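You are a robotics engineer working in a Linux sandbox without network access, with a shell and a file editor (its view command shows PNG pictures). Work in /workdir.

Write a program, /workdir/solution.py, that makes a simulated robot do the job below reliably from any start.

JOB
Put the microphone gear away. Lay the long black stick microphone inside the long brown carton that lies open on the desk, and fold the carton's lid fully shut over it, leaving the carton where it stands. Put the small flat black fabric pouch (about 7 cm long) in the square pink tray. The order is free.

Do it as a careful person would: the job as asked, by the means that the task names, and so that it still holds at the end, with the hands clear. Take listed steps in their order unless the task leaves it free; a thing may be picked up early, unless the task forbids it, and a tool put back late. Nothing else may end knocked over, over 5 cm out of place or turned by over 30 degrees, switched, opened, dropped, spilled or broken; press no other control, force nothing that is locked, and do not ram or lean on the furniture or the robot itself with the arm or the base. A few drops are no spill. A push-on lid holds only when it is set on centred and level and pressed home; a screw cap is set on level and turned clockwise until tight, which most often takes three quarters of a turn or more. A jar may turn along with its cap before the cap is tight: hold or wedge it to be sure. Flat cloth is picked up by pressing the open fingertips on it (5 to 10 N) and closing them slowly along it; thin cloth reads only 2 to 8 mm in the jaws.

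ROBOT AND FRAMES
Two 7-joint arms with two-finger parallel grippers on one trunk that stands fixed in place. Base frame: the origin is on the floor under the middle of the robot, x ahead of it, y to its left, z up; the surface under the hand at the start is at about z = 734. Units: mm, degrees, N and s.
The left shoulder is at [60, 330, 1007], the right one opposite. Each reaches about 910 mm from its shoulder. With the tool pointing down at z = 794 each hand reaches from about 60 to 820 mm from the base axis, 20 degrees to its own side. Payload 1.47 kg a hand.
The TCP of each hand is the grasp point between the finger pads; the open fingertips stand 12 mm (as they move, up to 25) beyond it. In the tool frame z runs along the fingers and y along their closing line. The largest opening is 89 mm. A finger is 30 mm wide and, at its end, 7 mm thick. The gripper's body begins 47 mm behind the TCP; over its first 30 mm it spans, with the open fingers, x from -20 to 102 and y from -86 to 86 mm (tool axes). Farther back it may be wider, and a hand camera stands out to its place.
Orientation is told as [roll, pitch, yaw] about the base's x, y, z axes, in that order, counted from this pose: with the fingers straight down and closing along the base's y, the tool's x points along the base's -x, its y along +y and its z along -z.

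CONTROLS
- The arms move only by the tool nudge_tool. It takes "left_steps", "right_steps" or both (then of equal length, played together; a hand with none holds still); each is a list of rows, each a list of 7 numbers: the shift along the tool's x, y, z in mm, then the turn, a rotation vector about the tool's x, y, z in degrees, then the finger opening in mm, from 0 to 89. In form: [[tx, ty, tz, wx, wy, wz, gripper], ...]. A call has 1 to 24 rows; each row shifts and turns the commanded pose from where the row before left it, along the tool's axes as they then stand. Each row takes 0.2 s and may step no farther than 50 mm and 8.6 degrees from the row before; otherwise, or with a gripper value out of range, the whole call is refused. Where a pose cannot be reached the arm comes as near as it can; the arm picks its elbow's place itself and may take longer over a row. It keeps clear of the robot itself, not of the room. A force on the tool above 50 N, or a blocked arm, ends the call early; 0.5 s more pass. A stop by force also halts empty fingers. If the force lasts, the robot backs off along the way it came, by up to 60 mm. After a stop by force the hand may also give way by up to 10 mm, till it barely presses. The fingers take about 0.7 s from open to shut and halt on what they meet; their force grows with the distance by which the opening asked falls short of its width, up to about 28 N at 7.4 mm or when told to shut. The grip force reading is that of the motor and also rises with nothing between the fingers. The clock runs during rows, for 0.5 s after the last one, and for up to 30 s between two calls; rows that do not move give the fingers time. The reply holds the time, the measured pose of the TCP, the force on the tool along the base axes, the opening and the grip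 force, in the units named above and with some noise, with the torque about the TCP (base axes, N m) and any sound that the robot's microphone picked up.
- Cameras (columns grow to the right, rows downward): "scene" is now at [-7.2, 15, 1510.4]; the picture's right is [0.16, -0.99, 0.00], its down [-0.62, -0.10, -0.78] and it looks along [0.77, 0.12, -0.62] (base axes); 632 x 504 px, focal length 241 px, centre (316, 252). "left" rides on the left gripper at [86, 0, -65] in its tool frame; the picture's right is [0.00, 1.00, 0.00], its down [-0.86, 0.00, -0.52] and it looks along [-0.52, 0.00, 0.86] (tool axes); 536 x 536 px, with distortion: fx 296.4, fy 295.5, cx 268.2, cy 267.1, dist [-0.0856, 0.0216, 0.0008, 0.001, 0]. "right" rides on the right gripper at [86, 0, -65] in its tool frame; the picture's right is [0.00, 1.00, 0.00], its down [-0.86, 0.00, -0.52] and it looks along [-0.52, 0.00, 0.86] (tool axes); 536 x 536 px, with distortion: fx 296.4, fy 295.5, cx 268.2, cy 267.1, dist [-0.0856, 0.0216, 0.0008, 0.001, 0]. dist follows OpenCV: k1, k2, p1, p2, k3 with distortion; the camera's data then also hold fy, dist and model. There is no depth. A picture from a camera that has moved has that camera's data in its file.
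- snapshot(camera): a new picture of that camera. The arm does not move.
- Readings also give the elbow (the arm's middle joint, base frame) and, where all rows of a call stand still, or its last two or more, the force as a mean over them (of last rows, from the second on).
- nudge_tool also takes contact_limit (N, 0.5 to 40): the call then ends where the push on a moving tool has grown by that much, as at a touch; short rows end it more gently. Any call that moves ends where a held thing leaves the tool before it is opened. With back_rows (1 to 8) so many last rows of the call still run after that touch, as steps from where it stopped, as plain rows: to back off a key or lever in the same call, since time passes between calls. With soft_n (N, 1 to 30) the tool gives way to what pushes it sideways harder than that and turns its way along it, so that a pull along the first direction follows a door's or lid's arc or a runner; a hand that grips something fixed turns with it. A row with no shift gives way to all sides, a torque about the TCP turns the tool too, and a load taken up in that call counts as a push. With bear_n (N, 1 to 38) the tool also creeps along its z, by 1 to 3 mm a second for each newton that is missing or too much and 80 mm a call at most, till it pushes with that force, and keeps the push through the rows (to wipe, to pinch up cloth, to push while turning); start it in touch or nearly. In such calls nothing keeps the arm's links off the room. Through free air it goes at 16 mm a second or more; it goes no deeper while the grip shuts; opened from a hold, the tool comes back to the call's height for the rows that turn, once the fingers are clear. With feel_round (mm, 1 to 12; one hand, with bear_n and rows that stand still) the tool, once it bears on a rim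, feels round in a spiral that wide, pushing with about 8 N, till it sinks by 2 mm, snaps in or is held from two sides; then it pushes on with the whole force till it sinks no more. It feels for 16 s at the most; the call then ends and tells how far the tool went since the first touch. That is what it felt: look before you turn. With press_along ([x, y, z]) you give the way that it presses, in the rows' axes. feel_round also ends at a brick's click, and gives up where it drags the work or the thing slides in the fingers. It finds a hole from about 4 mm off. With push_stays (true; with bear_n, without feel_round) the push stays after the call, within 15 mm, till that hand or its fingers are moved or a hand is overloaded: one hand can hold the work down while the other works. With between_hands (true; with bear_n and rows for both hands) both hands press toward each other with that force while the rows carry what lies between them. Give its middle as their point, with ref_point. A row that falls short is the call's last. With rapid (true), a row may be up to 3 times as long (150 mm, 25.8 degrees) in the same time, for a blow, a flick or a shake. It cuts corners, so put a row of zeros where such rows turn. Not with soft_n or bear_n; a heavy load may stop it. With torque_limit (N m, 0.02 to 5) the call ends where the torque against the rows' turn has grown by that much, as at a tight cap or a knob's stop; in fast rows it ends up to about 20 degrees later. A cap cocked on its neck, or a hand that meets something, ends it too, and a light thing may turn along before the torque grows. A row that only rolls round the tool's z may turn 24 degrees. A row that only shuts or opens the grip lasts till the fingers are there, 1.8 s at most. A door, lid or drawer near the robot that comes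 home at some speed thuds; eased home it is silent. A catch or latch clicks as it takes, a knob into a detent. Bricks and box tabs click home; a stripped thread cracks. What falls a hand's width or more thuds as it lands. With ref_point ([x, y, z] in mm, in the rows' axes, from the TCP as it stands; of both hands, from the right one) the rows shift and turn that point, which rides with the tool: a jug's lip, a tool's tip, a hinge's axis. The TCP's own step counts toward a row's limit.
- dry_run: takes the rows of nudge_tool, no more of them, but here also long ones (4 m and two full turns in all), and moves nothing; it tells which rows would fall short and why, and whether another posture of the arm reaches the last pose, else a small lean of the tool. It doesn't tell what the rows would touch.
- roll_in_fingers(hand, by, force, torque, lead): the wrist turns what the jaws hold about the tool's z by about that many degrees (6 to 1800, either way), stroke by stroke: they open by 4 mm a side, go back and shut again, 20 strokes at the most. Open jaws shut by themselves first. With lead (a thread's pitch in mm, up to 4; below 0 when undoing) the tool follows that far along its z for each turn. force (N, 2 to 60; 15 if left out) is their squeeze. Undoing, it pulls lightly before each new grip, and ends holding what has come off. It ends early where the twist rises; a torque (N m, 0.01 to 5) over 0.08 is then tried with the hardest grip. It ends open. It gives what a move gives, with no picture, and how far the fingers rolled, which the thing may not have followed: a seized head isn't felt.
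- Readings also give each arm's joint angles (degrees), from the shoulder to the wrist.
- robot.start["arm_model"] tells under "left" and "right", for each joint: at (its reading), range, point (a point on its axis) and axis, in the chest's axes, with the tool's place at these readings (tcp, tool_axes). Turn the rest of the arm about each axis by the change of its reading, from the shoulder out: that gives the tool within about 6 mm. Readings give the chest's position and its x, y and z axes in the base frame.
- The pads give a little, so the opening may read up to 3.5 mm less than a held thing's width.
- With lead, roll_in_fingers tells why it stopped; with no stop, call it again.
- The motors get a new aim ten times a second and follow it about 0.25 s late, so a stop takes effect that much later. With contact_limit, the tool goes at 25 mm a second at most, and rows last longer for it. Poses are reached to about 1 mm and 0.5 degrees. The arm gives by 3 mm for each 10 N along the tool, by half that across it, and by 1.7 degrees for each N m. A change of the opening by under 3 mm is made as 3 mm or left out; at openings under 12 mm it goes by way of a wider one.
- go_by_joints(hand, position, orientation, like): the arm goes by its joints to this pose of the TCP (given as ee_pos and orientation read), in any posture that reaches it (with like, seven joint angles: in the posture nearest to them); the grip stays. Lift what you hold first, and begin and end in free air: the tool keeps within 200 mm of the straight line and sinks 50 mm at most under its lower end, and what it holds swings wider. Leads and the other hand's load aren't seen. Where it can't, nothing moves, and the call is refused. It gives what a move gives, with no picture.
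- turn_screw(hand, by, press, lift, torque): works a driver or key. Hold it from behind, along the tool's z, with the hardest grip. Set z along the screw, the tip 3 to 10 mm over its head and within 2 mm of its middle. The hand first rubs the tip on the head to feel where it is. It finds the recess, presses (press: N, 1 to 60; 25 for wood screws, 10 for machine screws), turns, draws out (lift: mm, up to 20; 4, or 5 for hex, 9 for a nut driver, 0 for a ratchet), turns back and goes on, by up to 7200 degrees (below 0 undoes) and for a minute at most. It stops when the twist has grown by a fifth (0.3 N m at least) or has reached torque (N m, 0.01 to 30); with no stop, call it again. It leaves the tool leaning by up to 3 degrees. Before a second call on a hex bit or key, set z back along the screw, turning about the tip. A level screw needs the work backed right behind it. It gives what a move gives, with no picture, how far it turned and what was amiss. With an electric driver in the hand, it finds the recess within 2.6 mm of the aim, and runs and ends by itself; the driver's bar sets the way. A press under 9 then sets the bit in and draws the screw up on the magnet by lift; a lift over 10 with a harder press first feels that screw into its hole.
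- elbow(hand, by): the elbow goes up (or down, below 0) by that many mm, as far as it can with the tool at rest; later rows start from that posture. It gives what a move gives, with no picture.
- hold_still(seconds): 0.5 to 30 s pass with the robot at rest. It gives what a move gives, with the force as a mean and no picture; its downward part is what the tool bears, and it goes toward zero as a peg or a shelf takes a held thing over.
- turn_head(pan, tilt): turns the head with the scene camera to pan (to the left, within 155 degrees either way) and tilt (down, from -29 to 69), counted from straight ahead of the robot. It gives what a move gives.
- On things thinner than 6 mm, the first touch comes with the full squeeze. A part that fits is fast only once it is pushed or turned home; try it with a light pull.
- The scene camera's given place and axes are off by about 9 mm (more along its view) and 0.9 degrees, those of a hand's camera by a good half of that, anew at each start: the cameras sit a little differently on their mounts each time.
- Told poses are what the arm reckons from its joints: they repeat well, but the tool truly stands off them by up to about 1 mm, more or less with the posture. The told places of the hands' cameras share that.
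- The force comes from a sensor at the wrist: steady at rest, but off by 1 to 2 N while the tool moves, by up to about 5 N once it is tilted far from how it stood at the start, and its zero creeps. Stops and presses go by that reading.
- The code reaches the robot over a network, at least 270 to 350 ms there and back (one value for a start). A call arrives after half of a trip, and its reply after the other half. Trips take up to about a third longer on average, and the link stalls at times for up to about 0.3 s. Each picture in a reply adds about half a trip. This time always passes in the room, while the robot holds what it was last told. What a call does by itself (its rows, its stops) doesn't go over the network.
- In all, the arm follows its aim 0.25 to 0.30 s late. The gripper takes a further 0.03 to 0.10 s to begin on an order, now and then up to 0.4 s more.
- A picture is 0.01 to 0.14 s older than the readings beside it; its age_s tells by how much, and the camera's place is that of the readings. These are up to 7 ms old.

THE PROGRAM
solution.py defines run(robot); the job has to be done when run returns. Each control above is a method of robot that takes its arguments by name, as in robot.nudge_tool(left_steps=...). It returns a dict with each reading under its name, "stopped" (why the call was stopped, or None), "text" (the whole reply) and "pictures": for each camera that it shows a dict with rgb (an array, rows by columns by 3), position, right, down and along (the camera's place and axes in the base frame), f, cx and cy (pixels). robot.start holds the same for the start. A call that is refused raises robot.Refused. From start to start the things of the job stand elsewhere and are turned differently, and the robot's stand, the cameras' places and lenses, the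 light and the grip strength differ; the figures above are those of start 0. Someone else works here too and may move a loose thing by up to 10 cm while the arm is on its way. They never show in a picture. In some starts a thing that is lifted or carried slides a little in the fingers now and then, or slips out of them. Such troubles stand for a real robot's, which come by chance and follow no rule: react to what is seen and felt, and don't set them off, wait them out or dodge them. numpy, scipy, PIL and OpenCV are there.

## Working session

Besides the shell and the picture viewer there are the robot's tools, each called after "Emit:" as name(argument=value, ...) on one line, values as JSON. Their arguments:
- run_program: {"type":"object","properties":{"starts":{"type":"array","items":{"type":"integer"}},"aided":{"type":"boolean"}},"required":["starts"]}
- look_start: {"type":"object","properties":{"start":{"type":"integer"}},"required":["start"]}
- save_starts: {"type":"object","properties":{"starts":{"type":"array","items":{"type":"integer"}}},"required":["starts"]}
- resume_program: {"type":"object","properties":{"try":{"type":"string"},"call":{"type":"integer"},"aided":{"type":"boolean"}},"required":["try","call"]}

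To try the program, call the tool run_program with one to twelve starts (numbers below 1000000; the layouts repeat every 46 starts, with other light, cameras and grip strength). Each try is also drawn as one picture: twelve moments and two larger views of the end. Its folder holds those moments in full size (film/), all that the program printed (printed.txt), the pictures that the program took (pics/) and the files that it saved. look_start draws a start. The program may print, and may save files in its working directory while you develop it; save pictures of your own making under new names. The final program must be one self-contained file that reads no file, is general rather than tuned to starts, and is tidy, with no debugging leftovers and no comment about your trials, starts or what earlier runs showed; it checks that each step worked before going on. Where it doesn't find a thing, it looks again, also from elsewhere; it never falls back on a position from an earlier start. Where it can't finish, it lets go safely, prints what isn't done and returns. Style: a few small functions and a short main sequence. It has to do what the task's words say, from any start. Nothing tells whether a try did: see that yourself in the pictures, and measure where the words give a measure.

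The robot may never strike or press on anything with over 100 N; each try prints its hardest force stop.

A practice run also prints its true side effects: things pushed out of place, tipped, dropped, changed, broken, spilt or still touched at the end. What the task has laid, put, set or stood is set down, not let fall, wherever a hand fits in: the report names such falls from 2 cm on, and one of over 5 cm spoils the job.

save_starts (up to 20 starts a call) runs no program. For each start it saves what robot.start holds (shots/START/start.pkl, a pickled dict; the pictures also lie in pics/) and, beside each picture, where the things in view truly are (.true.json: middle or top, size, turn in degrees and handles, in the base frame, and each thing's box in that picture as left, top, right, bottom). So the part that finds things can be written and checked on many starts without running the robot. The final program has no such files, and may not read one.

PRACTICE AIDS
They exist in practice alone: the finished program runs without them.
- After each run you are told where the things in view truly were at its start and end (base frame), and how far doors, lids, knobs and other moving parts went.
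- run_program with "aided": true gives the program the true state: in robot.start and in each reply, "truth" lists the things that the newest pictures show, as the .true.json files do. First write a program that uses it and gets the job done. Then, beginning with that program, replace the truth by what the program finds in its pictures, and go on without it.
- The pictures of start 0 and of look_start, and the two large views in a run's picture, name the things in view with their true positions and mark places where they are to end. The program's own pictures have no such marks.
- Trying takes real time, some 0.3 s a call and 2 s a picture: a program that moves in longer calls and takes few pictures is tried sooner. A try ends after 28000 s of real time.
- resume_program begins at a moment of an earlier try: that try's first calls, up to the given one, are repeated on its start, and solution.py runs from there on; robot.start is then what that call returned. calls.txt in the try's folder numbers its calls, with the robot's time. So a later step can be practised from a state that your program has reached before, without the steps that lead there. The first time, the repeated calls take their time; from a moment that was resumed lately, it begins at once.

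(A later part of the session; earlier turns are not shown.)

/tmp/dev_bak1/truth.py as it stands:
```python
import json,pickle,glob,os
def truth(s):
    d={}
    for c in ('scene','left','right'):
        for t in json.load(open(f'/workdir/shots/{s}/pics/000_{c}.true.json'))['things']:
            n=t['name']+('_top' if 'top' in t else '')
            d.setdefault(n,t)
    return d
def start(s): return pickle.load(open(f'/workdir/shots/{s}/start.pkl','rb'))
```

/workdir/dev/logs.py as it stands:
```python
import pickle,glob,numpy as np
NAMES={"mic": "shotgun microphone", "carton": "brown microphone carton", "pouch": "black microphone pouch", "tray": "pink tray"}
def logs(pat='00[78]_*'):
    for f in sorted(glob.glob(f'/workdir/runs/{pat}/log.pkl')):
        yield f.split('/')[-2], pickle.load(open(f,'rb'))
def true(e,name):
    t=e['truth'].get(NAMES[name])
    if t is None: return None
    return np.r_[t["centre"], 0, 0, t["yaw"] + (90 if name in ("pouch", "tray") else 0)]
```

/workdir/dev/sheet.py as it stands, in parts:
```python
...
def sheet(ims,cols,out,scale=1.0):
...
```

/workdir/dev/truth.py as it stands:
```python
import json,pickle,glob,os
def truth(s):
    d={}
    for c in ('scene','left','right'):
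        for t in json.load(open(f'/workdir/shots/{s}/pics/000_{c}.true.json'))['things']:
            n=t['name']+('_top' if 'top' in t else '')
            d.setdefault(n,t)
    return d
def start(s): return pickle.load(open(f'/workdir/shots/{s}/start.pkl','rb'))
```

```bash
cd /workdir; cat dev/p1_base.py dev/p2_hand.py dev/p3_eye.py
```

```text
"""Lay the stick microphone in its carton, shut the lid, and put the pouch in the pink tray.

A pose is (x, y, z, roll, pitch, yaw) in mm and degrees. A thing's frame has its x along its
length and its z up. A hand's frame has its origin at the TCP, its z pointing back up the
fingers, its y along their closing line and the camera on its -x side.
"""
from collections import namedtuple
from itertools import product
from operator import itemgetter

import cv2
import numpy as np
from scipy.ndimage import map_coordinates
from scipy.optimize import minimize
from scipy.spatial import KDTree
from scipy.spatial.transform import Rotation

DESK = 734.0
TRAVEL = DESK + 150          # TCP height at which the hand and its load pass over the open lid
HOVER = DESK + 100           # TCP height of the last look before the hand goes down
TIP = 25.0                   # how far nearly shut fingertips stand beyond the TCP
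HINGE = (34.0, 20.0)         # y and z of the lid's hinge in the carton's frame
PLAY = 13.0                  # how much wider than a thing the fingers open for it
INLAND = 150.0               # how far in from the desk's edge a load is carried, where there is room
ROUNDS = 16                  # surveys of the desk, each followed by one step, before giving up
SIDES = {"left": 1, "right": -1}

Thing = namedtuple("Thing", "name pose lid", defaults=[0.0])


class Trouble(Exception):
    """A step did not come out as planned."""


# ---------------------------------------------------------------- geometry

def frame(x=0, y=0, z=0, roll=0, pitch=0, yaw=0):
    matrix = np.eye(4)
    matrix[:3, :3] = Rotation.from_euler("xyz", [roll, pitch, yaw], degrees=True).as_matrix()
    matrix[:3, 3] = x, y, z
    return matrix


def pose_of(matrix):
    return np.r_[matrix[:3, 3], Rotation.from_matrix(matrix[:3, :3]).as_euler("xyz", degrees=True)]


def upright(pose):
    return frame(*pose[:3], yaw=pose[5])


def moved(matrix, points):
    return points @ matrix[:3, :3].T + matrix[:3, 3]


def gap(one, other):
    """The level distance between two poses or points."""
    return np.hypot(one[0] - other[0], one[1] - other[1])


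def wrap(angle):
    return (angle + 180) % 360 - 180


def box(x, y, z, spacing=np.inf):
    """Points that fill the box with these (low, high) spans; by default only its corners."""
    spans = [np.linspace(low, high, 2 + int(abs(high - low) / spacing)) for low, high in (x, y, z)]
    return np.array(list(product(*spans)))


def rod(*sections):
    """Points on a round body along x, from its (x, radius) sections."""
    turns = np.radians(np.arange(0, 360, 22.5))
    return np.array([[x, r * np.cos(t), r * np.sin(t)] for x, r in sections for t in turns])


def raised(matrix, height):
    """The hand's frame slid up along its pads, as steeply as they allow, till the TCP is at this height."""
    up = [0, 0, 1] - matrix[2, 1] * matrix[:3, 1]
    return frame(*up * max(height - matrix[2, 3], 20) / up[2]) @ matrix


# ---------------------------------------------------------------- the hands

# The hand as boxes in its frame: (from x, to x, half width when shut, share of the opening, from z).
HAND = [(-15, 15, 7, 0.5, -TIP), (-15, 15, 13, 0.5, -15), (-15, 15, 32, 0.5, 15),
        (-20, 20, 51, 0.5, 35), (-30, 30, 55, 0, 47), (-104, 0, 22, 0, 47)]
CAMERA = np.array([-86.0, 0, 65])


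class Hand:
    def __init__(self, robot, side):
        self.robot, self.side = robot, side
        self.shoulder = np.array([60.0, 330.0 * SIDES[side], 1007.0])
        self.camera_shift = np.zeros(3)
        self.read(robot.start)
        self.jaws = self.opening

    def read(self, reply):
        self.pose = np.r_[reply[self.side + "_ee_pos"], reply[self.side + "_orientation"]]
        self.frame = frame(*self.pose)
        self.opening = reply[self.side + "_opening"]
        return reply["stopped"]

    @property
    def loaded(self):
        return self.opening > self.jaws + 5

    def bearing(self, pose):
        """The yaw that leaves the last wrist joint in the middle of its range at this place."""
        return 180 + np.degrees(np.arctan2(*(pose[:2] - self.shoulder[:2])[::-1]))

    def twist(self, pose):
        return wrap(pose[5] - self.bearing(pose))

    def strain(self, target):
        """How awkward it is to come down to this frame from travel height; inf if out of reach."""
        reach, twist = 0, abs(self.twist(pose_of(target)))
        for at in (target, raised(target, TRAVEL)):
            wrist = at[:3, 3] + 247 * at[:3, 2] - self.shoulder
            along = wrist @ at[:3, 2]
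            reach = max(reach, np.hypot(along, np.sqrt(wrist @ wrist - along ** 2) - 76))
        return (twist / 80) ** 2 + max(0, reach - 590) / 20 if reach < 625 and twist < 135 else np.inf

    def nudge(self, rows, **limits):
        """Run the rows; returns why they were stopped, or None."""
        for first in range(0, len(rows), 24):
            steps = {self.side + "_steps": rows[first:first + 24]}
            if stopped := self.read(self.robot.nudge_tool(**steps, **limits)):
                return stopped
        return None

    def glide(self, *targets, step=30, **limits):
        """Go straight through these frames, turning the way that the wrist allows."""
        rows, start = [], self.pose
        for end in map(pose_of, targets):
            way = end - start
            way[5] = self.twist(end) - self.twist(start) + self.bearing(end) - self.bearing(start)
            count = 1 + int(max(np.linalg.norm(way[:3]) / step, np.abs(way[3:]).sum() / 7))
            frames = [frame(*(start + way * k / count)) for k in range(count + 1)]
            for before, after in zip(frames, frames[1:]):
                change = np.linalg.inv(before) @ after
                turn = Rotation.from_matrix(change[:3, :3]).as_rotvec(degrees=True)
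                rows.append([*(np.r_[change[:3, 3], turn] * ([-1, 1, -1] * 2)).tolist(), self.jaws])
            start = end
        return self.nudge(rows, **limits)

    def go(self, *targets, step=30):
        """Glide through free air, and check that the hand arrived."""
        if stopped := self.glide(*targets, step=step):
            raise Trouble(stopped)
        if np.linalg.norm(self.pose[:3] - targets[-1][:3, 3]) > 8:
            raise Trouble(f"the {self.side} hand fell short")

    def feel(self, target):
        """Go slowly toward the frame till something is touched; returns the distance left."""
        self.glide(target, step=4, contact_limit=4)
        return np.linalg.norm(self.pose[:3] - target[:3, 3])

    def swing(self, *pose):
        """Go to a high pose by the joints, ending with the elbow up and the wrist untwisted."""
        self.read(self.robot.go_by_joints(hand=self.side, position=list(pose[:3]),
                                          orientation=list(pose[3:]), like=[0, 0, 0, 100, 0, 90, 0]))

    def grip(self, opening):
        self.jaws = float(np.clip(opening, 0, 89))
        self.nudge([[0, 0, 0, 0, 0, 0, self.jaws]])

    def check_hold(self, thing):
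        if not 0.6 < self.opening / size(thing)[1] < 1.2:
            raise Trouble(f"the {thing.name} is not in the fingers, which read {self.opening:.0f} mm")

    def rise(self):
        if self.pose[2] < TRAVEL - 5:
            self.glide(raised(self.frame, TRAVEL), step=12)

    def park(self):
        self.rise()
        self.swing(300, 470 * SIDES[self.side], 1030, 0, 0, 180)

    def look(self):
        return View(self.robot.snapshot(camera=self.side)["pictures"][self.side], self)


# ---------------------------------------------------------------- seeing

# A kind of thing has convex parts, ways to rest as (height of its middle, roll), and turns and lids to try.
Kind = namedtuple("Kind", "colour parts rests turns lids", defaults=[(0, 180), (0,)])
KINDS = {
    "carton": Kind("brown", [box((-123, 123), (-34, 34), (-18, 17.5))], [(18, 0)], lids=(120, 0)),
    "tray": Kind("pink", [box((-74, 74), (-64, 64), (-15, 15))], [(15, 0)], turns=(0, 90)),
    "microphone": Kind("black", [rod((-100, 10.6), (-30, 10.6)),
                                 rod((-33, 11), (-28, 14.5), (91, 14.5), (100, 1))], [(14.5, 0)]),
    "pouch": Kind("black", [np.r_[box((-33, 33), (-4, 4), (-18, 18)),
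                                  box((-30, 30), (-6, 6), (-20, 20))]], [(20, 0), (6, 90)], turns=(0,)),
}
LID = box((-123, 123), (-68, 0), (-2.5, 0))
FINGERS = [part * [1, side, 1] for side in (1, -1) for part in
           (box((-13, 15), (44.4, 52), (-12, 45)), box((-9, 13), (46, 57.4), (-2, 45)))]


def parts(thing, spacing=None):
    """The thing's convex parts as points in the base frame; with a spacing, points that fill their boxes."""
    matrix = frame(*thing.pose)
    pieces = [(matrix, part) for part in KINDS[thing.name].parts]
    if thing.name == "carton":
        pieces.append((matrix @ frame(0, *HINGE, roll=-thing.lid), LID))
    return [moved(at, box(*zip(part.min(0), part.max(0)), spacing) if spacing else part) for at, part in pieces]


def size(thing):
    """Length, width and height of the thing as it rests."""
    return np.ptp(moved(frame(roll=thing.pose[3]), np.concatenate(KINDS[thing.name].parts)), axis=0)


def ramp(values, zero, one):
    return np.clip((values - zero) / (one - zero), 0, 1)


def descend(cost, start, steps):
    """Minimise the cost over those entries of start whose step is not zero."""
    ways = np.diag(steps)[np.nonzero(steps)]
    for scale in (1, 0.3):
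        simplex = np.r_[np.zeros((1, len(ways))), scale * np.eye(len(ways))]
        found = minimize(lambda x: cost(start + x @ ways), simplex[0], method="Nelder-Mead",
                         options={"initial_simplex": simplex, "xatol": 0.03, "fatol": 2, "maxfev": 250})
        start = start + found.x @ ways
    return start


class View:
    """A hand camera's picture, undistorted and sorted into colours against the desk's grey."""

    def __init__(self, picture, hand):
        lens = np.array([[picture["f"], 0, picture["cx"]], [0, picture["fy"], picture["cy"]], [0, 0, 1]])
        rgb = cv2.undistort(picture["rgb"], lens, np.asarray(picture["dist"]))
        rgb = cv2.GaussianBlur(rgb.astype(np.float32), (0, 0), 0.8) + 1
        self.glare, white = rgb[..., 0] > 248, rgb.min(2) > 220
        grey = (rgb.min(2) > 0.8 * rgb.max(2)) & (rgb.max(2) > 90)
        rgb /= np.median(rgb[grey], axis=0) if grey.any() else 200
        self.light = rgb.max(2)
        red, yellow = rgb[..., 0] - rgb[..., 1], rgb[..., 1] - rgb[..., 2]
        self.colours = {
            "black": ramp(self.light, 0.46, 0.3) * ramp(red + yellow, 0.22, 0.14),
            "brown": ramp(yellow, 0.05, 0.1) * ramp(yellow - 0.62 * red, -0.015, 0.015),
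            "pink": ramp(red / self.light, 0.06, 0.12) * ramp(red / self.light, 0.5, 0.4)
            * ramp(0.3 * red - yellow, -0.02, 0.02),
            "grey": np.maximum(ramp(np.ptp(rgb, axis=2), 0.14, 0.1) * ramp(self.light, 0.5, 0.6), white),
        }
        self.ground = self.colours["grey"].copy()
        self.matrix = lens @ np.array([picture["right"], picture["down"], picture["along"]])
        self.told, self.hand, self.frame = picture["position"], hand, hand.frame
        self.opening = hand.opening

    @property
    def position(self):
        return self.told + self.frame[:3, :3] @ self.hand.camera_shift

    def pixels(self, points):
        rays = (points - self.position) @ self.matrix.T
        return rays[:, :2] / np.maximum(rays[:, 2:], 5)

    def points(self, pixels, height):
        """Where the rays through these pixels meet a level."""
        rays = np.c_[pixels, np.ones(len(pixels))] @ np.linalg.inv(self.matrix).T
        return self.position + rays * (height - self.position[2]) / np.minimum(rays[:, 2:], -0.01)

    def silhouette(self, solids, margin=2):
        """The window of the picture that these convex solids fall in, and their outline filled in it."""
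        outlines = [self.pixels(solid) for solid in solids]
        corners, extent = np.concatenate(outlines), self.light.shape[::-1]
        low = np.clip(corners.min(0) - margin, 0, np.subtract(extent, 1)).astype(int)
        high = np.clip(corners.max(0) + margin, low + 1, extent).astype(int)
        filled = np.zeros((high - low)[::-1], np.uint8)
        for outline in outlines:
            hull = cv2.convexHull(((outline - low) * 16).round().astype(np.int32))
            cv2.fillConvexPoly(filled, hull, 255, cv2.LINE_AA, 4)
        return np.s_[low[1]:high[1], low[0]:high[0]], filled * np.float32(1 / 255)

    def add_ground(self, solids):
        """Count these solids, like the bare desk, as a background that black things may have."""
        window, filled = self.silhouette(solids)
        self.ground[window] = np.maximum(self.ground[window], filled)

    def evidence(self, colour, covers=()):
        """For each pixel, from 1 (has the colour) to -1 (has not); 0 where the hand or a cover hides it."""
        inner = self.opening / 2
        fingers = [moved(self.frame, box((back, front), (inner, inner + half + 1), (low, 45)) * [1, side, 1])
                   for back, front, half, _, low in HAND[:4] for side in (1, -1)]
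        seen = np.ones_like(self.light)
        window, filled = self.silhouette([*fingers, *covers])
        seen[window] -= cv2.dilate(filled, np.ones((5, 5)))
        seen[440:] = 0
        if colour != "black":
            seen *= 1 - cv2.dilate(self.colours["black"], np.ones((5, 5)))
        if colour == "pink":
            seen[self.glare] *= self.colours["pink"][self.glare] > 0.5
        return seen * (2 * self.colours[colour] - 1)


def calibrate(hand, views):
    """Find how the camera sits on its mount from the open fingers, which are dark in all these views."""
    dark = ramp(np.max([view.light for view in views], axis=0), 0.8, 0.6) * 2 - 1
    dark[430:] = 0
    fingers = [moved(views[-1].frame, part) for part in FINGERS]

    def cost(shift):
        hand.camera_shift = shift
        window, filled = views[-1].silhouette(fingers)
        return -np.vdot(dark[window], filled)

    hand.camera_shift = min((descend(cost, np.array([-0.5 * along, 0, 0.85 * along]), [3, 3, 3])
                             for along in (-10, 0, 10)), key=cost)


def fit(guess, sights):
    """Slide and turn the guess till its silhouette covers its colour best in these (view, evidence) pairs."""
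    def thing(values):
        return Thing(guess.name, values[:6], guess.lid and np.clip(values[6], 90, 170))

    def cost(values):
        solids = parts(thing(values))
        outlines = [(evidence, *view.silhouette(solids)) for view, evidence in sights]
        return -sum(np.vdot(evidence[window], filled) for evidence, window, filled in outlines)

    return thing(descend(cost, np.r_[guess.pose, guess.lid], [6, 6, 0, 0, 0, 5, 8 * (guess.lid > 0)]))


def agreement(thing, sights):
    """How well the thing's colour fills its silhouettes, and how bare the ground round them is; 0 to 1."""
    solids, sums = parts(thing), np.zeros(5)
    for view, evidence in sights:
        rim = int(1 + 1500 / np.linalg.norm(thing.pose[:3] - view.position))
        window, filled = view.silhouette(solids, 4 * rim)
        near, far = (cv2.dilate(filled, np.ones((2 * k + 1, 2 * k + 1))) for k in (rim, 4 * rim))
        coloured, other = np.maximum(evidence[window], 0), np.maximum(-evidence[window], 0)
        ground = view.ground[window] if KINDS[thing.name].colour == "black" else 1
        whole = cv2.contourArea(cv2.convexHull(view.pixels(np.concatenate(solids)).astype(np.float32)))
        sums += [np.vdot(coloured, filled), np.vdot(coloured, near) + np.vdot(other, filled),
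                 np.vdot(other * ground, far - near), np.vdot(coloured + other, far - near),
                 np.vdot(coloured + other, filled) / (whole + 1)]
    overlap, union, bare, ring, share_seen = sums
    return overlap / (union + 1) * min(1, 4 * share_seen / len(sights)), bare / (ring + 1)


def paleness(thing, sights):
    """How much lighter than black cloth the thing's darkest quarter is; this tells it from shadows."""
    lights = [[1.0]]
    for view, evidence in sights:
        window, filled = view.silhouette(parts(thing))
        lights.append(view.light[window][(filled > 0.9) & (evidence[window] != 0)])
    return np.percentile(np.concatenate(lights), 25) - 0.13


def guesses(name, view, evidence):
    """Rough poses for the thing, from the patches of its colour that have about its size."""
    kind = KINDS[name]
    length = np.ptp(np.concatenate(kind.parts)[:, 0])
    patches = cv2.morphologyEx(np.uint8(evidence > 0.2), cv2.MORPH_OPEN, np.ones((4, 4)))
    for outline in cv2.findContours(patches, cv2.RETR_EXTERNAL, cv2.CHAIN_APPROX_SIMPLE)[0]:
        corners = view.points(outline[:, 0], DESK + kind.rests[0][0])[:, :2]
        (x, y), sides, angle = cv2.minAreaRect(corners.astype(np.float32))
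        if 0.45 < max(sides) / length < 1.7 and 250 < x < 900 and abs(y) < 650:
            yaw = angle + 90 * (sides[1] > sides[0])
            for (height, roll), turn, lid in product(kind.rests, kind.turns, kind.lids):
                yield Thing(name, np.array([x, y, DESK + height, roll, 0, yaw + turn]), lid)


def find(name, views, covers, known):
    """The thing as these views show it best, or None; its last known pose is one of the guesses."""
    def score(thing):
        overlap, bare = agreement(thing, sights)
        doubt = 1.5 * paleness(thing, sights) if kind.colour == "black" else 0
        return overlap * bare ** 2 - doubt - 0.05 * (bool(thing.lid) != bool(lid))

    kind = KINDS[name]
    lid = known.lid if known else kind.lids[0]        # seen edge-on, an open lid looks like a shut one
    sights = [(view, view.evidence(kind.colour, covers)) for view in views]
    rough = sorted((fit(guess, [sight]) for sight in sights for guess in guesses(name, *sight)), key=score)
    best = max((fit(thing, sights) for thing in [known, *rough[-6:]] if thing), key=score, default=None)
    return best if best and score(best) > 0.45 else None


def find_again(thing, views, covers):
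    """Correct the thing's pose from near by."""
    sights = [(view, view.evidence(KINDS[thing.name].colour, covers)) for view in views]
    now = fit(thing, sights)
    if agreement(now, sights)[0] < 0.6 or gap(now.pose, thing.pose) > 25 or abs(now.pose - thing.pose)[5] > 15:
        raise Trouble(f"the {thing.name} is not where it was")
    return now


def chart(views):
    """The desk's front edge, and points over it through and under which no view shows the bare desk."""
    grid = np.moveaxis(np.mgrid[250:900:10, -600:600:10, DESK:DESK + 100:10], 0, -1)
    bare = np.zeros(grid.shape[:3], bool)
    for view in views:
        columns, rows = view.pixels(grid.reshape(-1, 3)).T
        bare |= map_coordinates(view.evidence("grey"), [rows, columns], order=0).reshape(bare.shape) > 0
    edge = np.argmax(bare[:, :, 0].mean(1) > 0.5)
    return grid[edge, 0, 0, 0], grid[edge + 2:][np.logical_and.accumulate(~bare[edge + 2:], axis=2)]
```

```bash
cd /workdir; cat dev/p4_job.py
```

```text
# ---------------------------------------------------------------- what is known of the desk

class Desk:
    def __init__(self, robot):
        self.hands = [Hand(robot, side) for side in SIDES]
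        self.first_views = {hand: View(robot.start["pictures"][hand.side], hand) for hand in self.hands}
        self.things, self.laid, self.shut = {}, False, False
        self.setbacks, self.least_room = 0, 2

    def __getitem__(self, name):
        if name not in self.things:
            raise Trouble(f"the {name} is not to be seen")
        return self.things[name]

    def clear_hands(self):
        for hand in reversed(self.hands):
            hand.park()

    def survey(self):
        """Look over the desk with both hands, from other places after each setback."""
        views, out = [], (0, -60, 60)[self.setbacks % 3]
        for hand in self.hands:
            side = SIDES[hand.side]
            hand.swing(350, (220 + out) * side, 1070, 0, 31, 180)
            hand.grip(89)
            views.append(hand.look())
            hand.go(frame(600, (170 + out) * side, 1030, 0, 31, 180))
            views.append(hand.look())
            hand.park()
            if hand in self.first_views:
                calibrate(hand, [self.first_views.pop(hand), *views[-2:]])
        self.recognise(views)

    def recognise(self, views):
        known, self.things = self.things, {}
        for name in KINDS:
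            hidden = name == "microphone" and self.shut
            if not hidden and (thing := find(name, views, self.covers(name), known.get(name))):
                self.things[name] = thing
                self.shut = self.shut and not thing.lid
                for view in views:
                    view.add_ground(parts(thing))
        if {"carton", "microphone"} <= self.things.keys() and self["carton"].lid:
            self.laid = self.holds("carton", "microphone")
        self.edge, clutter = chart(views)
        self.clutter = clutter[KDTree(self.cloud()[:, :2]).query(clutter[:, :2])[0] > 25]

    def covers(self, name):
        """The solids that may hide this thing or be taken for it."""
        carton, microphone = self.things.get("carton"), self.things.get("microphone")
        return ((parts(carton)[1:] if carton and name != "carton" else [])
                + (parts(microphone) if microphone and name == "pouch" else []))

    def cloud(self, *but):
        """Points in and under all things that were found, except these."""
        solids = [solid - [0, 0, drop] for name, thing in self.things.items() if name not in but
                  for solid in parts(thing, 8) for drop in (0, 25, 50)]
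        return np.concatenate([np.empty((0, 3)), *solids])

    def holds(self, container, name):
        """Whether the thing lies between the container's walls."""
        if container not in self.things or name not in self.things:
            return False
        points = moved(np.linalg.inv(frame(*self[container].pose)), np.concatenate(parts(self[name])))
        return bool((np.abs(points[:, :2]) < KINDS[container].parts[0].max(0)[:2] + 2).all())


# ---------------------------------------------------------------- planning

SHIFTS = {"microphone": (8, -10, 25, -26, 45, 65), "pouch": (0, -14, 14)}      # where to hold it, the best first

Plan = namedtuple("Plan", "cost hand pick place")        # pick and place: the hand's frame in a thing's


def clearance(target, jaws, points):
    """How near the hand, standing at the target, comes to these points; below 0 if it meets them."""
    x, y, z = moved(np.linalg.inv(target), points).T
    return min(np.max([back - x, x - front, abs(y) - half - share * jaws, low - z], axis=0).min(initial=99)
               for back, front, half, share, low in HAND)


def effort(desk, hand, target, jaws, things):
    """The cost of going down to the target: for the arm's strain, and for things and clutter in the way."""
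    cost = hand.strain(target)
    if cost == np.inf:
        return cost
    room, spare = (clearance(target, jaws, points[gap(points.T, target[:, 3]) < 170])
                   for points in (things, desk.clutter))
    if room < desk.least_room:
        return np.inf
    return cost + max(0, 14 - room) ** 2 / 25 + np.clip(8 - spare, 0, 20) / 5


def deepest(thing, lean):
    """This frame at the thing's middle, slid along the open fingers till a tip is level with its underside."""
    _, width, height = size(thing)
    half = (width + PLAY) / 2 + 7
    lowest = moved(lean, box((-15, 15), (-half, half), (-TIP, -TIP)))[:, 2].min()
    return lean @ frame(z=(-height / 2 - lowest) / lean[2, 2])


def plan_carry(desk, name, container, goals):
    """The easiest way for one hand to take the thing to one of these goals in the container's frame."""
    thing, plans = desk[name], []
    base = upright(desk[container].pose) if container else np.eye(4)
    at_source, at_goal, jaws = desk.cloud(name), desk.cloud(name, container), size(thing)[1] + PLAY
    for hand, shift, turn, pitch in product(desk.hands, SHIFTS[name], (0, 180), (0, 18, -18)):
        picks = {roll: deepest(thing, frame(roll=roll) @ frame(shift, pitch=pitch, yaw=turn))
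                 for roll in (0, 8, -8, 15, -15)}
        taking, roll = min((abs(roll) / 6 + effort(desk, hand, upright(thing.pose) @ pick, jaws, at_source), roll)
                           for roll, pick in picks.items())
        if taking < np.inf:
            pick, grip = picks[roll], frame(roll=-roll) @ picks[roll]
            odd = ((shift - SHIFTS[name][0]) / 17) ** 2 + abs(pitch) / 18
            plans += [Plan(odd + taking + effort(desk, hand, base @ goal @ grip, jaws, at_goal),
                           hand, pick, goal @ grip) for goal in goals]
    return min((plan for plan in plans if plan.cost < np.inf), key=itemgetter(0), default=None)


def way_out(desk, hand, thing):
    """The level shift that draws the held thing out from under the lid and in from the desk's edge."""
    others, outline = np.r_[desk.cloud(thing.name), desk.clutter], np.concatenate(parts(thing, 15))[:, :2]
    tree, ways = KDTree(others[:, :2]), []
    for turn in np.radians(np.arange(0, 360, 30)):
        before = np.inf
        for length in range(0, 151, 10):
            shift = length * np.array([np.cos(turn), np.sin(turn)])
            at = frame(*shift) @ hand.frame
            crowding = (np.maximum(0, 12 - tree.query(outline + shift)[0]).sum()
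                        + max(0, 10 - clearance(at, hand.opening, others)))
            if crowding > before or length and hand.strain(at) == np.inf:
                break
            exposure = max(0, desk.edge + INLAND - thing.pose[0] - shift[0])
            ways.append((3 * crowding + exposure + length / 3, frame(*shift, 6)))
            before = crowding
    return min(ways, key=itemgetter(0))[1]


def handover_spots(desk, thing):
    """Frames for the thing on bare desk that both hands reach."""
    others = KDTree(np.r_[desk.cloud(thing.name), desk.clutter][:, :2])
    line = np.outer(np.linspace(-0.5, 0.5, 11), [size(thing)[0], 0, 0])
    spots = []
    for x, y, yaw in product(desk.edge + np.arange(50, 220, 30), range(-210, 211, 30), range(0, 180, 30)):
        spot = frame(x, y, thing.pose[2], yaw=yaw)
        points, reach = moved(spot, line)[:, :2], max(gap((x, y), hand.shoulder) for hand in desk.hands)
        room = others.query(points)[0].min()
        if points[:, 0].min() > desk.edge + 40 and reach < 690 and room > 35:
            spots.append((max(0, 90 - room) + max(0, reach - 570) / 3, spot))
    return [spot @ frame(yaw=turn) for _, spot in sorted(spots, key=itemgetter(0))[:6] for turn in (0, 180)]


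# ---------------------------------------------------------------- the steps

def lookout(desk, hand, name, above):
    """The frame moved so that the thing shows beside the fingers, if possible from before the lid."""
    centre, camera = desk[name].pose[:3], moved(above, CAMERA)
    nearest = min(desk.edge + INLAND, above[0, 3] - 25) if hand.loaded else 0
    lid = parts(desk.things.get("carton", desk[name]))[-1].mean(0)
    for slant in np.sign(above[:3, 1] @ (lid - above[:3, 3])) * np.array([0.33, -0.2]):
        ray = above[:3, :3] @ [0.48, slant, -0.88]
        spot = frame(*(centre - camera - ray * (centre[2] - camera[2]) / ray[2])) @ above
        if hand.strain(spot) < np.inf and spot[0, 3] > nearest:
            return spot
    return above


def approach(desk, hand, name, offset):
    """Come in over the thing and look twice; returns the hand's target, this offset in the thing's frame."""
    def target():
        return upright(desk[name].pose) @ offset

    def look():
        views.append(hand.look())
        desk.things[name] = find_again(desk[name], views, desk.covers(name))

    views = []
    hand.go(lookout(desk, hand, name, raised(target(), TRAVEL)))
    look()
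    hand.go(raised(target(), TRAVEL), raised(target(), HOVER), step=15)
    look()
    hand.go(raised(target(), HOVER))
    return target()


def carry(desk, name, container, plan, release):
    """Pick the thing up and set it down by the plan; put it back if it cannot be set down there."""
    hand, target = plan.hand, plan.place
    hand.jaws = size(desk[name])[1] + PLAY
    source = approach(desk, hand, name, plan.pick)
    if hand.feel(frame(z=-3) @ source) > 10:
        raise Trouble(f"the fingers met something over the {name}")
    try:
        hand.grip(0)
        hand.check_hold(desk[name])
        drawn = way_out(desk, hand, desk[name]) @ source
        hand.go(frame(z=6) @ source, drawn, raised(drawn, TRAVEL), step=15)
        source = frame(z=-6) @ drawn
        if container:
            target = approach(desk, hand, container, plan.place)
        else:
            hand.go(raised(target, TRAVEL), raised(target, HOVER), step=20)
        hand.check_hold(desk[name])
        if hand.feel(frame(z=-3) @ target) > 25:
            raise Trouble(f"the {name} met something on its way down")
    except Trouble:
        if hand.loaded and np.linalg.norm(hand.pose[:3] - source[:3, 3]) > 10:
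            hand.rise()
            hand.glide(raised(source, TRAVEL), step=20)
            hand.feel(frame(z=-3) @ source)
        raise
    finally:
        hand.grip(hand.opening + release)


def put(desk, name, container, goals, release):
    """Carry the thing into the container (True), or first to where the other hand can take it over."""
    plan = plan_carry(desk, name, container, goals)
    if not plan:
        container, release = None, PLAY
        plan = plan_carry(desk, name, None, handover_spots(desk, desk[name]))
    if not plan:
        desk.least_room -= 3
        raise Trouble(f"no hand can get at the {name}")
    carry(desk, name, container, plan, release)
    return bool(container)


def lay_microphone(desk):
    """The hand leans away from the open lid and opens only a little between the walls."""
    if not desk["carton"].lid:
        raise Trouble("the lid is in the way")
    goals = [frame(0, 2.5, -1, roll=9) @ frame(yaw=turn) for turn in (0, 180)]
    desk.laid = put(desk, "microphone", "carton", goals, 4)


def put_pouch(desk):
    near = upright(desk["tray"].pose)[0, :2] * -15
    height = size(desk["pouch"])[2] / 2 - 12
    put(desk, "pouch", "tray", [frame(*near, height, yaw=yaw) for yaw in range(0, 360, 30)], PLAY)


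def shut_lid(desk):
    """Sweep the lid over from behind with the shut fingers, and press it lightly onto the rim."""
    def sweep(shift, turn):
        path = [frame(shift, HINGE[0] - 52 * np.cos(angle) + 15 * np.sin(angle),
                      HINGE[1] + 52 * np.sin(angle) + TIP, yaw=turn) for angle in angles]
        return [frame(y=20) @ path[0], *path]

    def cost(hand, shift, turn):
        return abs(shift) / 30 + max(effort(desk, hand, upright(desk["carton"].pose) @ step, 0, others)
                                     for step in sweep(shift, turn))

    angles = np.radians(np.linspace(np.clip(desk["carton"].lid + 20, 140, 160), 10, 14))
    others = desk.cloud("carton")
    hand, shift, turn = min(product(desk.hands, range(-90, 91, 30), (90, -90)), key=lambda way: cost(*way))
    if cost(hand, shift, turn) == np.inf:
        desk.least_room -= 3
        raise Trouble("no hand can get behind the lid")
    hand.jaws = 0.0
    if hand.feel(approach(desk, hand, "carton", sweep(shift, turn)[0])) > 7:
        raise Trouble("the fingers met something behind the lid")
    path = [upright(desk["carton"].pose) @ step for step in sweep(shift, turn)]
    hand.glide(*path[1:], step=4, contact_limit=8)
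    if gap(hand.pose, path[-1][:, 3]) < 5:
        hand.feel(path[-1] @ frame(z=-14))
        desk.shut = abs(hand.pose[2] - TIP - desk["carton"].pose[2] - HINGE[1]) < 2.5
    if not desk.shut:
        raise Trouble("the lid did not come down on the rim")
    desk.things["carton"] = desk["carton"]._replace(lid=0)


def undone(desk):
    """What is still to do, as pairs of a description and its step."""
    checks = [(desk.laid, "the microphone is not in the carton", lay_microphone),
              (desk.shut, "the lid is not shut", shut_lid),
              (desk.holds("tray", "pouch"), "the pouch is not in the tray", put_pouch)]
    return [(text, step) for done, text, step in checks if not done]


def run(robot):
    desk = Desk(robot)
    for rounds_left in reversed(range(ROUNDS)):
        try:
            desk.clear_hands()
            desk.survey()
            steps = [step for _, step in undone(desk) if step is not shut_lid or desk.laid]
            if not steps or not rounds_left:
                break
            steps[desk.setbacks % len(steps)](desk)
        except (Trouble, robot.Refused) as trouble:
            print("Setback:", trouble)
            desk.setbacks += 1
    print("; ".join("Not done: " + text for text, _ in undone(desk)) or "Done.")
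```

```bash
cd /workdir; ls runs/016_start127 runs/016_start127/pics | head -60; cat runs/016_start127/printed.txt; cat dev/dbg.py dev/v1.py dev/s6.py
```

```text
runs/016_start127:
calls.txt
film
film.png
pics
printed.txt
solution.py

runs/016_start127/pics:
000_left.json
000_left.png
000_right.json
000_right.png
000_scene.json
000_scene.png
006_left.json
006_left.png
009_left.json
009_left.png
014_right.json
014_right.png
016_right.json
016_right.png
021_left.json
021_left.png
023_left.json
023_left.png
032_left.json
032_left.png
035_left.json
035_left.png
047_left.json
047_left.png
050_left.json
050_left.png
055_right.json
055_right.png
057_right.json
057_right.png
062_left.json
062_left.png
064_left.json
064_left.png
079_left.json
079_left.png
081_left.json
081_left.png
086_right.json
086_right.png
088_right.json
088_right.png
095_left.json
095_left.png
098_left.json
098_left.png
102_right.json
102_right.png
105_right.json
105_right.png
112_left.json
Setback: the pouch is not to be seen
Setback: the pouch is not to be seen
Setback: the pouch is not to be seen
Setback: the pouch is not to be seen
Setback: the pouch is not to be seen
Setback: the pouch is not to be seen
Setback: the pouch is not to be seen
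Setback: the pouch is not to be seen
Setback: the pouch is not to be seen
Setback: the pouch is not to be seen
Setback: the pouch is not to be seen
Setback: the pouch is not to be seen
Setback: the pouch is not to be seen
Not done: the pouch is not in the tray


import pickle
LOG, OUT, TR = [], [], {}
def note(*a):
    OUT.append(" ".join(str(np.round(x, 1).tolist()) if isinstance(x, (np.ndarray, float)) else str(x) for x in a))
    open("out.txt", "w").write("\n".join(OUT) + "\n")
NAMES = {"microphone": "shotgun microphone", "carton": "brown microphone carton", "pouch": "black microphone pouch", "tray": "pink tray"}
def told(t):
    u = TR.get(NAMES[t.name])
    return "%s %s%s%s" % (t.name[:3], t.pose[[0, 1, 2, 3, 4, 5]].round().astype(int).tolist(), " lid %.0f" % t.lid if t.name == "carton" else "",
        " err %s" % np.r_[t.pose[:3] - u["centre"], (t.pose[5] - u["yaw"] - 90 * (t.name in ("pouch", "tray")) + 90) % 180 - 90].round(1).tolist() if u else "")
def _look(self):
    r = self.robot.snapshot(camera=self.side); p = r["pictures"][self.side]; p["rgb"]
    TR.update({t["name"]: t for t in (r["truth"] if "truth" in r.keys() else []) if "centre" in t})
    LOG.append(dict(tag="survey" if self.pose[2] > 1000 else "near", side=self.side, pose=self.pose, opening=self.opening, pic={k: p[k] for k in p.keys()}, truth=dict(TR)))
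    return View(p, self)
Hand.look = _look
def wrap_fn(owner, name, after):
    old = owner[name] if isinstance(owner, dict) else getattr(owner, name)
    def new(*a, **k):
        try: r = old(*a, **k)
        except Trouble as e:
            note("TROUBLE in", name, e); raise
        after(r, *a, **k); return r
    owner.__setitem__(name, new) if isinstance(owner, dict) else setattr(owner, name, new)
G = globals()
wrap_fn(Desk, "recognise", lambda r, d, v: note("SURVEY", len(LOG), "; ".join(told(t) for t in d.things.values()), d.laid, d.shut, "edge", d.edge))
wrap_fn(G, "find_again", lambda r, t, v, c: note("  again", len(LOG), told(r), "%.2f" % agreement(r, [(u, u.evidence(KINDS[r.name].colour, c)) for u in v])[0]))
wrap_fn(G, "plan_carry", lambda r, d, n, c, g: note(" plan", n, c, *((r.hand.side, r.cost, pose_of(r.pick), pose_of(r.place)) if r else ("none",))))
wrap_fn(G, "way_out", lambda r, d, h, t: note("  way", r[:2, 3]))
wrap_fn(Hand, "feel", lambda r, h, t: note("  feel", h.side, r, h.pose, "op", h.opening))
wrap_fn(Hand, "check_hold", lambda r, h, t: note("  hold", h.opening))
wrap_fn(Hand, "go", lambda r, *a, **k: None)
_read = Hand.read
def _r(self, reply):
    s = _read(self, reply)
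    if s: note("  stopped:", s, self.pose, self.opening)
    return s
Hand.read = _r
_run = run
def run(robot):
    for side in SIDES:
        p = robot.start["pictures"][side]; p["rgb"]
        LOG.append(dict(tag="start", side=side, pose=np.r_[robot.start[side + "_ee_pos"], robot.start[side + "_orientation"]], opening=robot.start[side + "_opening"], pic={k: p[k] for k in p.keys()}, truth={}))
    try: _run(robot)
    finally: pickle.dump(LOG, open("log.pkl", "wb"))
import sys,time
src=''.join(open('/workdir/dev/'+f).read() for f in('p1_base.py','p2_hand.py','p3_eye.py')); exec(src)
from logs import *
from sheet import sheet
np.set_printoptions(suppress=True,precision=1,linewidth=200)
class FH:
    def __init__(s): s.camera_shift=np.zeros(3)
def views(L):
    H={s:FH() for s in SIDES}; out=[]
    for e in L:
        h=H[e['side']]; h.frame=frame(*e['pose']); h.opening=e['opening']; v=View(e['pic'],h); v.e=e; v.tag=e['tag']; out.append(v)
    for s in SIDES: calibrate(H[s],[v for v in out if v.e['side']==s][:3])
    return out
FULL={'mic':'microphone','carton':'carton','pouch':'pouch','tray':'tray'}
def tthing(e,n):
    p=true(e,n)
    if n=='mic' and p[2]<750: p[2]=748.5
    return Thing(FULL[n],p,e['truth']['brown microphone carton lid']['now'])
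def overlay(v,things):
    p=v.e['pic']; K=np.array([[p['f'],0,p['cx']],[0,p['fy'],p['cy']],[0,0,1]])
    im=cv2.undistort(p['rgb'],K,np.asarray(p['dist']))[:,:,::-1].copy()
    for t in things:
        for s in parts(t): cv2.polylines(im,[cv2.convexHull((v.pixels(s)*16).astype(np.int32))],1,(0,255,0),1,cv2.LINE_AA,4)
    return im
from v1 import *
rows=[]
for spec in sys.argv[1:]:
    run,end,name,*xy=spec.split(':'); end=int(end)
    L=pickle.load(open(f'/workdir/runs/{run}/log.pkl','rb')); W=views(L[:6]+L[end-4:end])[6:]; e=W[-1].e
    c=tthing(e,'carton'); c=c._replace(lid=c.lid if c.lid>45 else 0); cov=parts(c)[1:]; t=tthing(e,name)
    if name=='pouch' and c.lid: cov+=parts(tthing(e,'mic'))
    for v in W: v.add_ground(parts(c)+parts(tthing(e,'tray')))
    S=[(v,v.evidence('black',cov)) for v in W]
    sc=lambda f:(lambda a:a[0]*a[1]**2)(agreement(f,S))
    if xy:
        p=np.array(xy,float); F=[fit(g,[s]) for s in S for g in guesses(t.name,*s) if gap(g.pose,p)<90]; f=max((fit(g,S) for g in sorted(F,key=sc)[-3:]),key=sc)
    else: f=fit(t,S)
    row=[]
    for v,ev in S:
        u=np.clip(v.pixels(f.pose[None,:3])[0].astype(int),70,466); w=np.s_[u[1]-70:u[1]+70,u[0]-70:u[0]+70]
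        row+=[overlay(v,[f])[w],np.dstack([(ev*127+128).astype(np.uint8)]*3)[w]]
    cv2.putText(row[0],'%s %.2f %.2f'%(name[0]+'F'*bool(xy),*agreement(f,S)),(2,14),0,0.5,(0,0,255),1); rows+=row
sheet(rows,8,'a.png',1.25)
```

View /workdir/runs/016_start127/film.png

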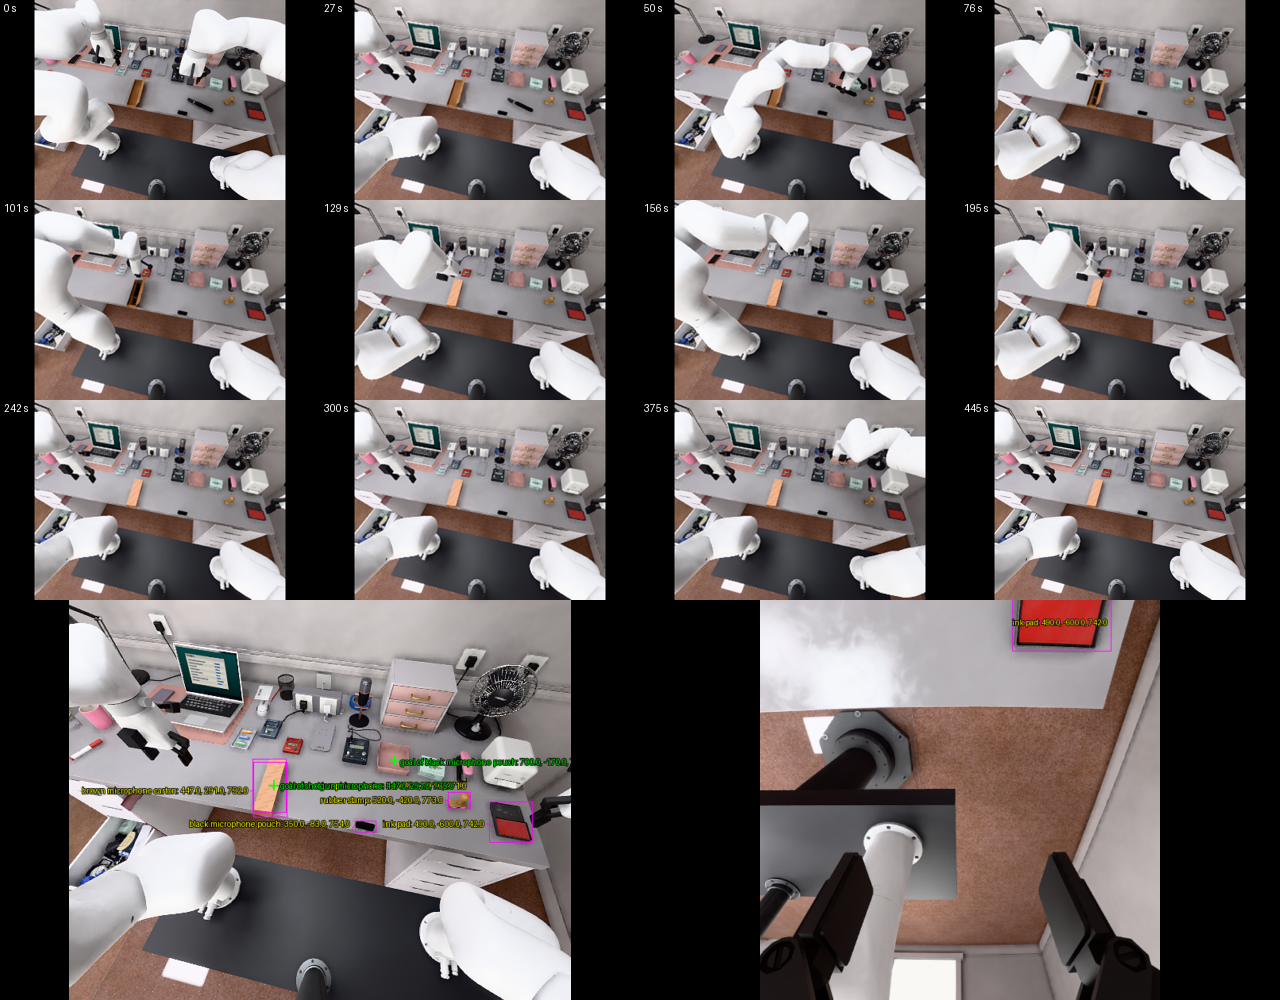

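```bash
cd /workdir/dev; cat sheet.py logs.py; cat ../runs/016_start127/pics/006_left.json; head -30 ../runs/016_start127/calls.txt; python -c "
import cv2
from sheet import sheet
P='/workdir/runs/016_start127/pics/'
sheet([cv2.imread(P+n+'.png') for n in ('006_left','009_left','014_right','016_right','095_left','098_left','102_right','105_right')],4,'a.png',0.75)"
```

```text
import sys,cv2,numpy as np
from truth import *
def sheet(ims,cols,out,scale=1.0):
    ims=[cv2.resize(i,None,fx=scale,fy=scale,interpolation=cv2.INTER_AREA if scale<1 else cv2.INTER_CUBIC) for i in ims]
    h=max(i.shape[0] for i in ims); w=max(i.shape[1] for i in ims)
    rows=(len(ims)+cols-1)//cols
    S=np.zeros((rows*h,cols*w,3),np.uint8)
    for k,i in enumerate(ims):
        S[k//cols*h:k//cols*h+i.shape[0],k%cols*w:k%cols*w+i.shape[1]]=i
    cv2.imwrite(out,S)
import pickle,glob,numpy as np
NAMES={"mic": "shotgun microphone", "carton": "brown microphone carton", "pouch": "black microphone pouch", "tray": "pink tray"}
def logs(pat='00[78]_*'):
    for f in sorted(glob.glob(f'/workdir/runs/{pat}/log.pkl')):
        yield f.split('/')[-2], pickle.load(open(f,'rb'))
def true(e,name):
    t=e['truth'].get(NAMES[name])
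    if t is None: return None
    return np.r_[t["centre"], 0, 0, t["yaw"] + (90 if name in ("pouch", "tray") else 0)]
{"position": [390.8, 219.6, 1169.7], "right": [0.0031, -1.0, -0.0003], "down": [-1.0, -0.0031, 0.0054], "along": [-0.0054, 0.0003, -1.0], "f": 296.4, "cx": 268.2, "cy": 267.1, "fy": 295.5, "dist": [-0.0856, 0.0216, 0.0008, 0.001, 0], "model": "radial", "age_s": 0.053}1 3.4 s go_by_joints
2 7.9 s go_by_joints
3 10.1 s go_by_joints
4 11.2 s nudge_tool
5 11.5 s snapshot
6 14.4 s nudge_tool
7 14.7 s snapshot
8 17.2 s go_by_joints
9 19.5 s go_by_joints
10 20.6 s nudge_tool
11 20.9 s snapshot
12 23.8 s nudge_tool
13 24.1 s snapshot
14 26.6 s go_by_joints
15 34.9 s nudge_tool
16 35.2 s snapshot
17 37.5 s nudge_tool
18 37.8 s snapshot
19 39.9 s nudge_tool
20 45.0 s nudge_tool
21 46.4 s nudge_tool
22 50.2 s nudge_tool
23 55.0 s nudge_tool
24 55.4 s snapshot
25 58.6 s nudge_tool
26 59.0 s snapshot
27 60.4 s nudge_tool
28 65.3 s nudge_tool
29 66.6 s nudge_tool
30 67.6 s go_by_joints
```

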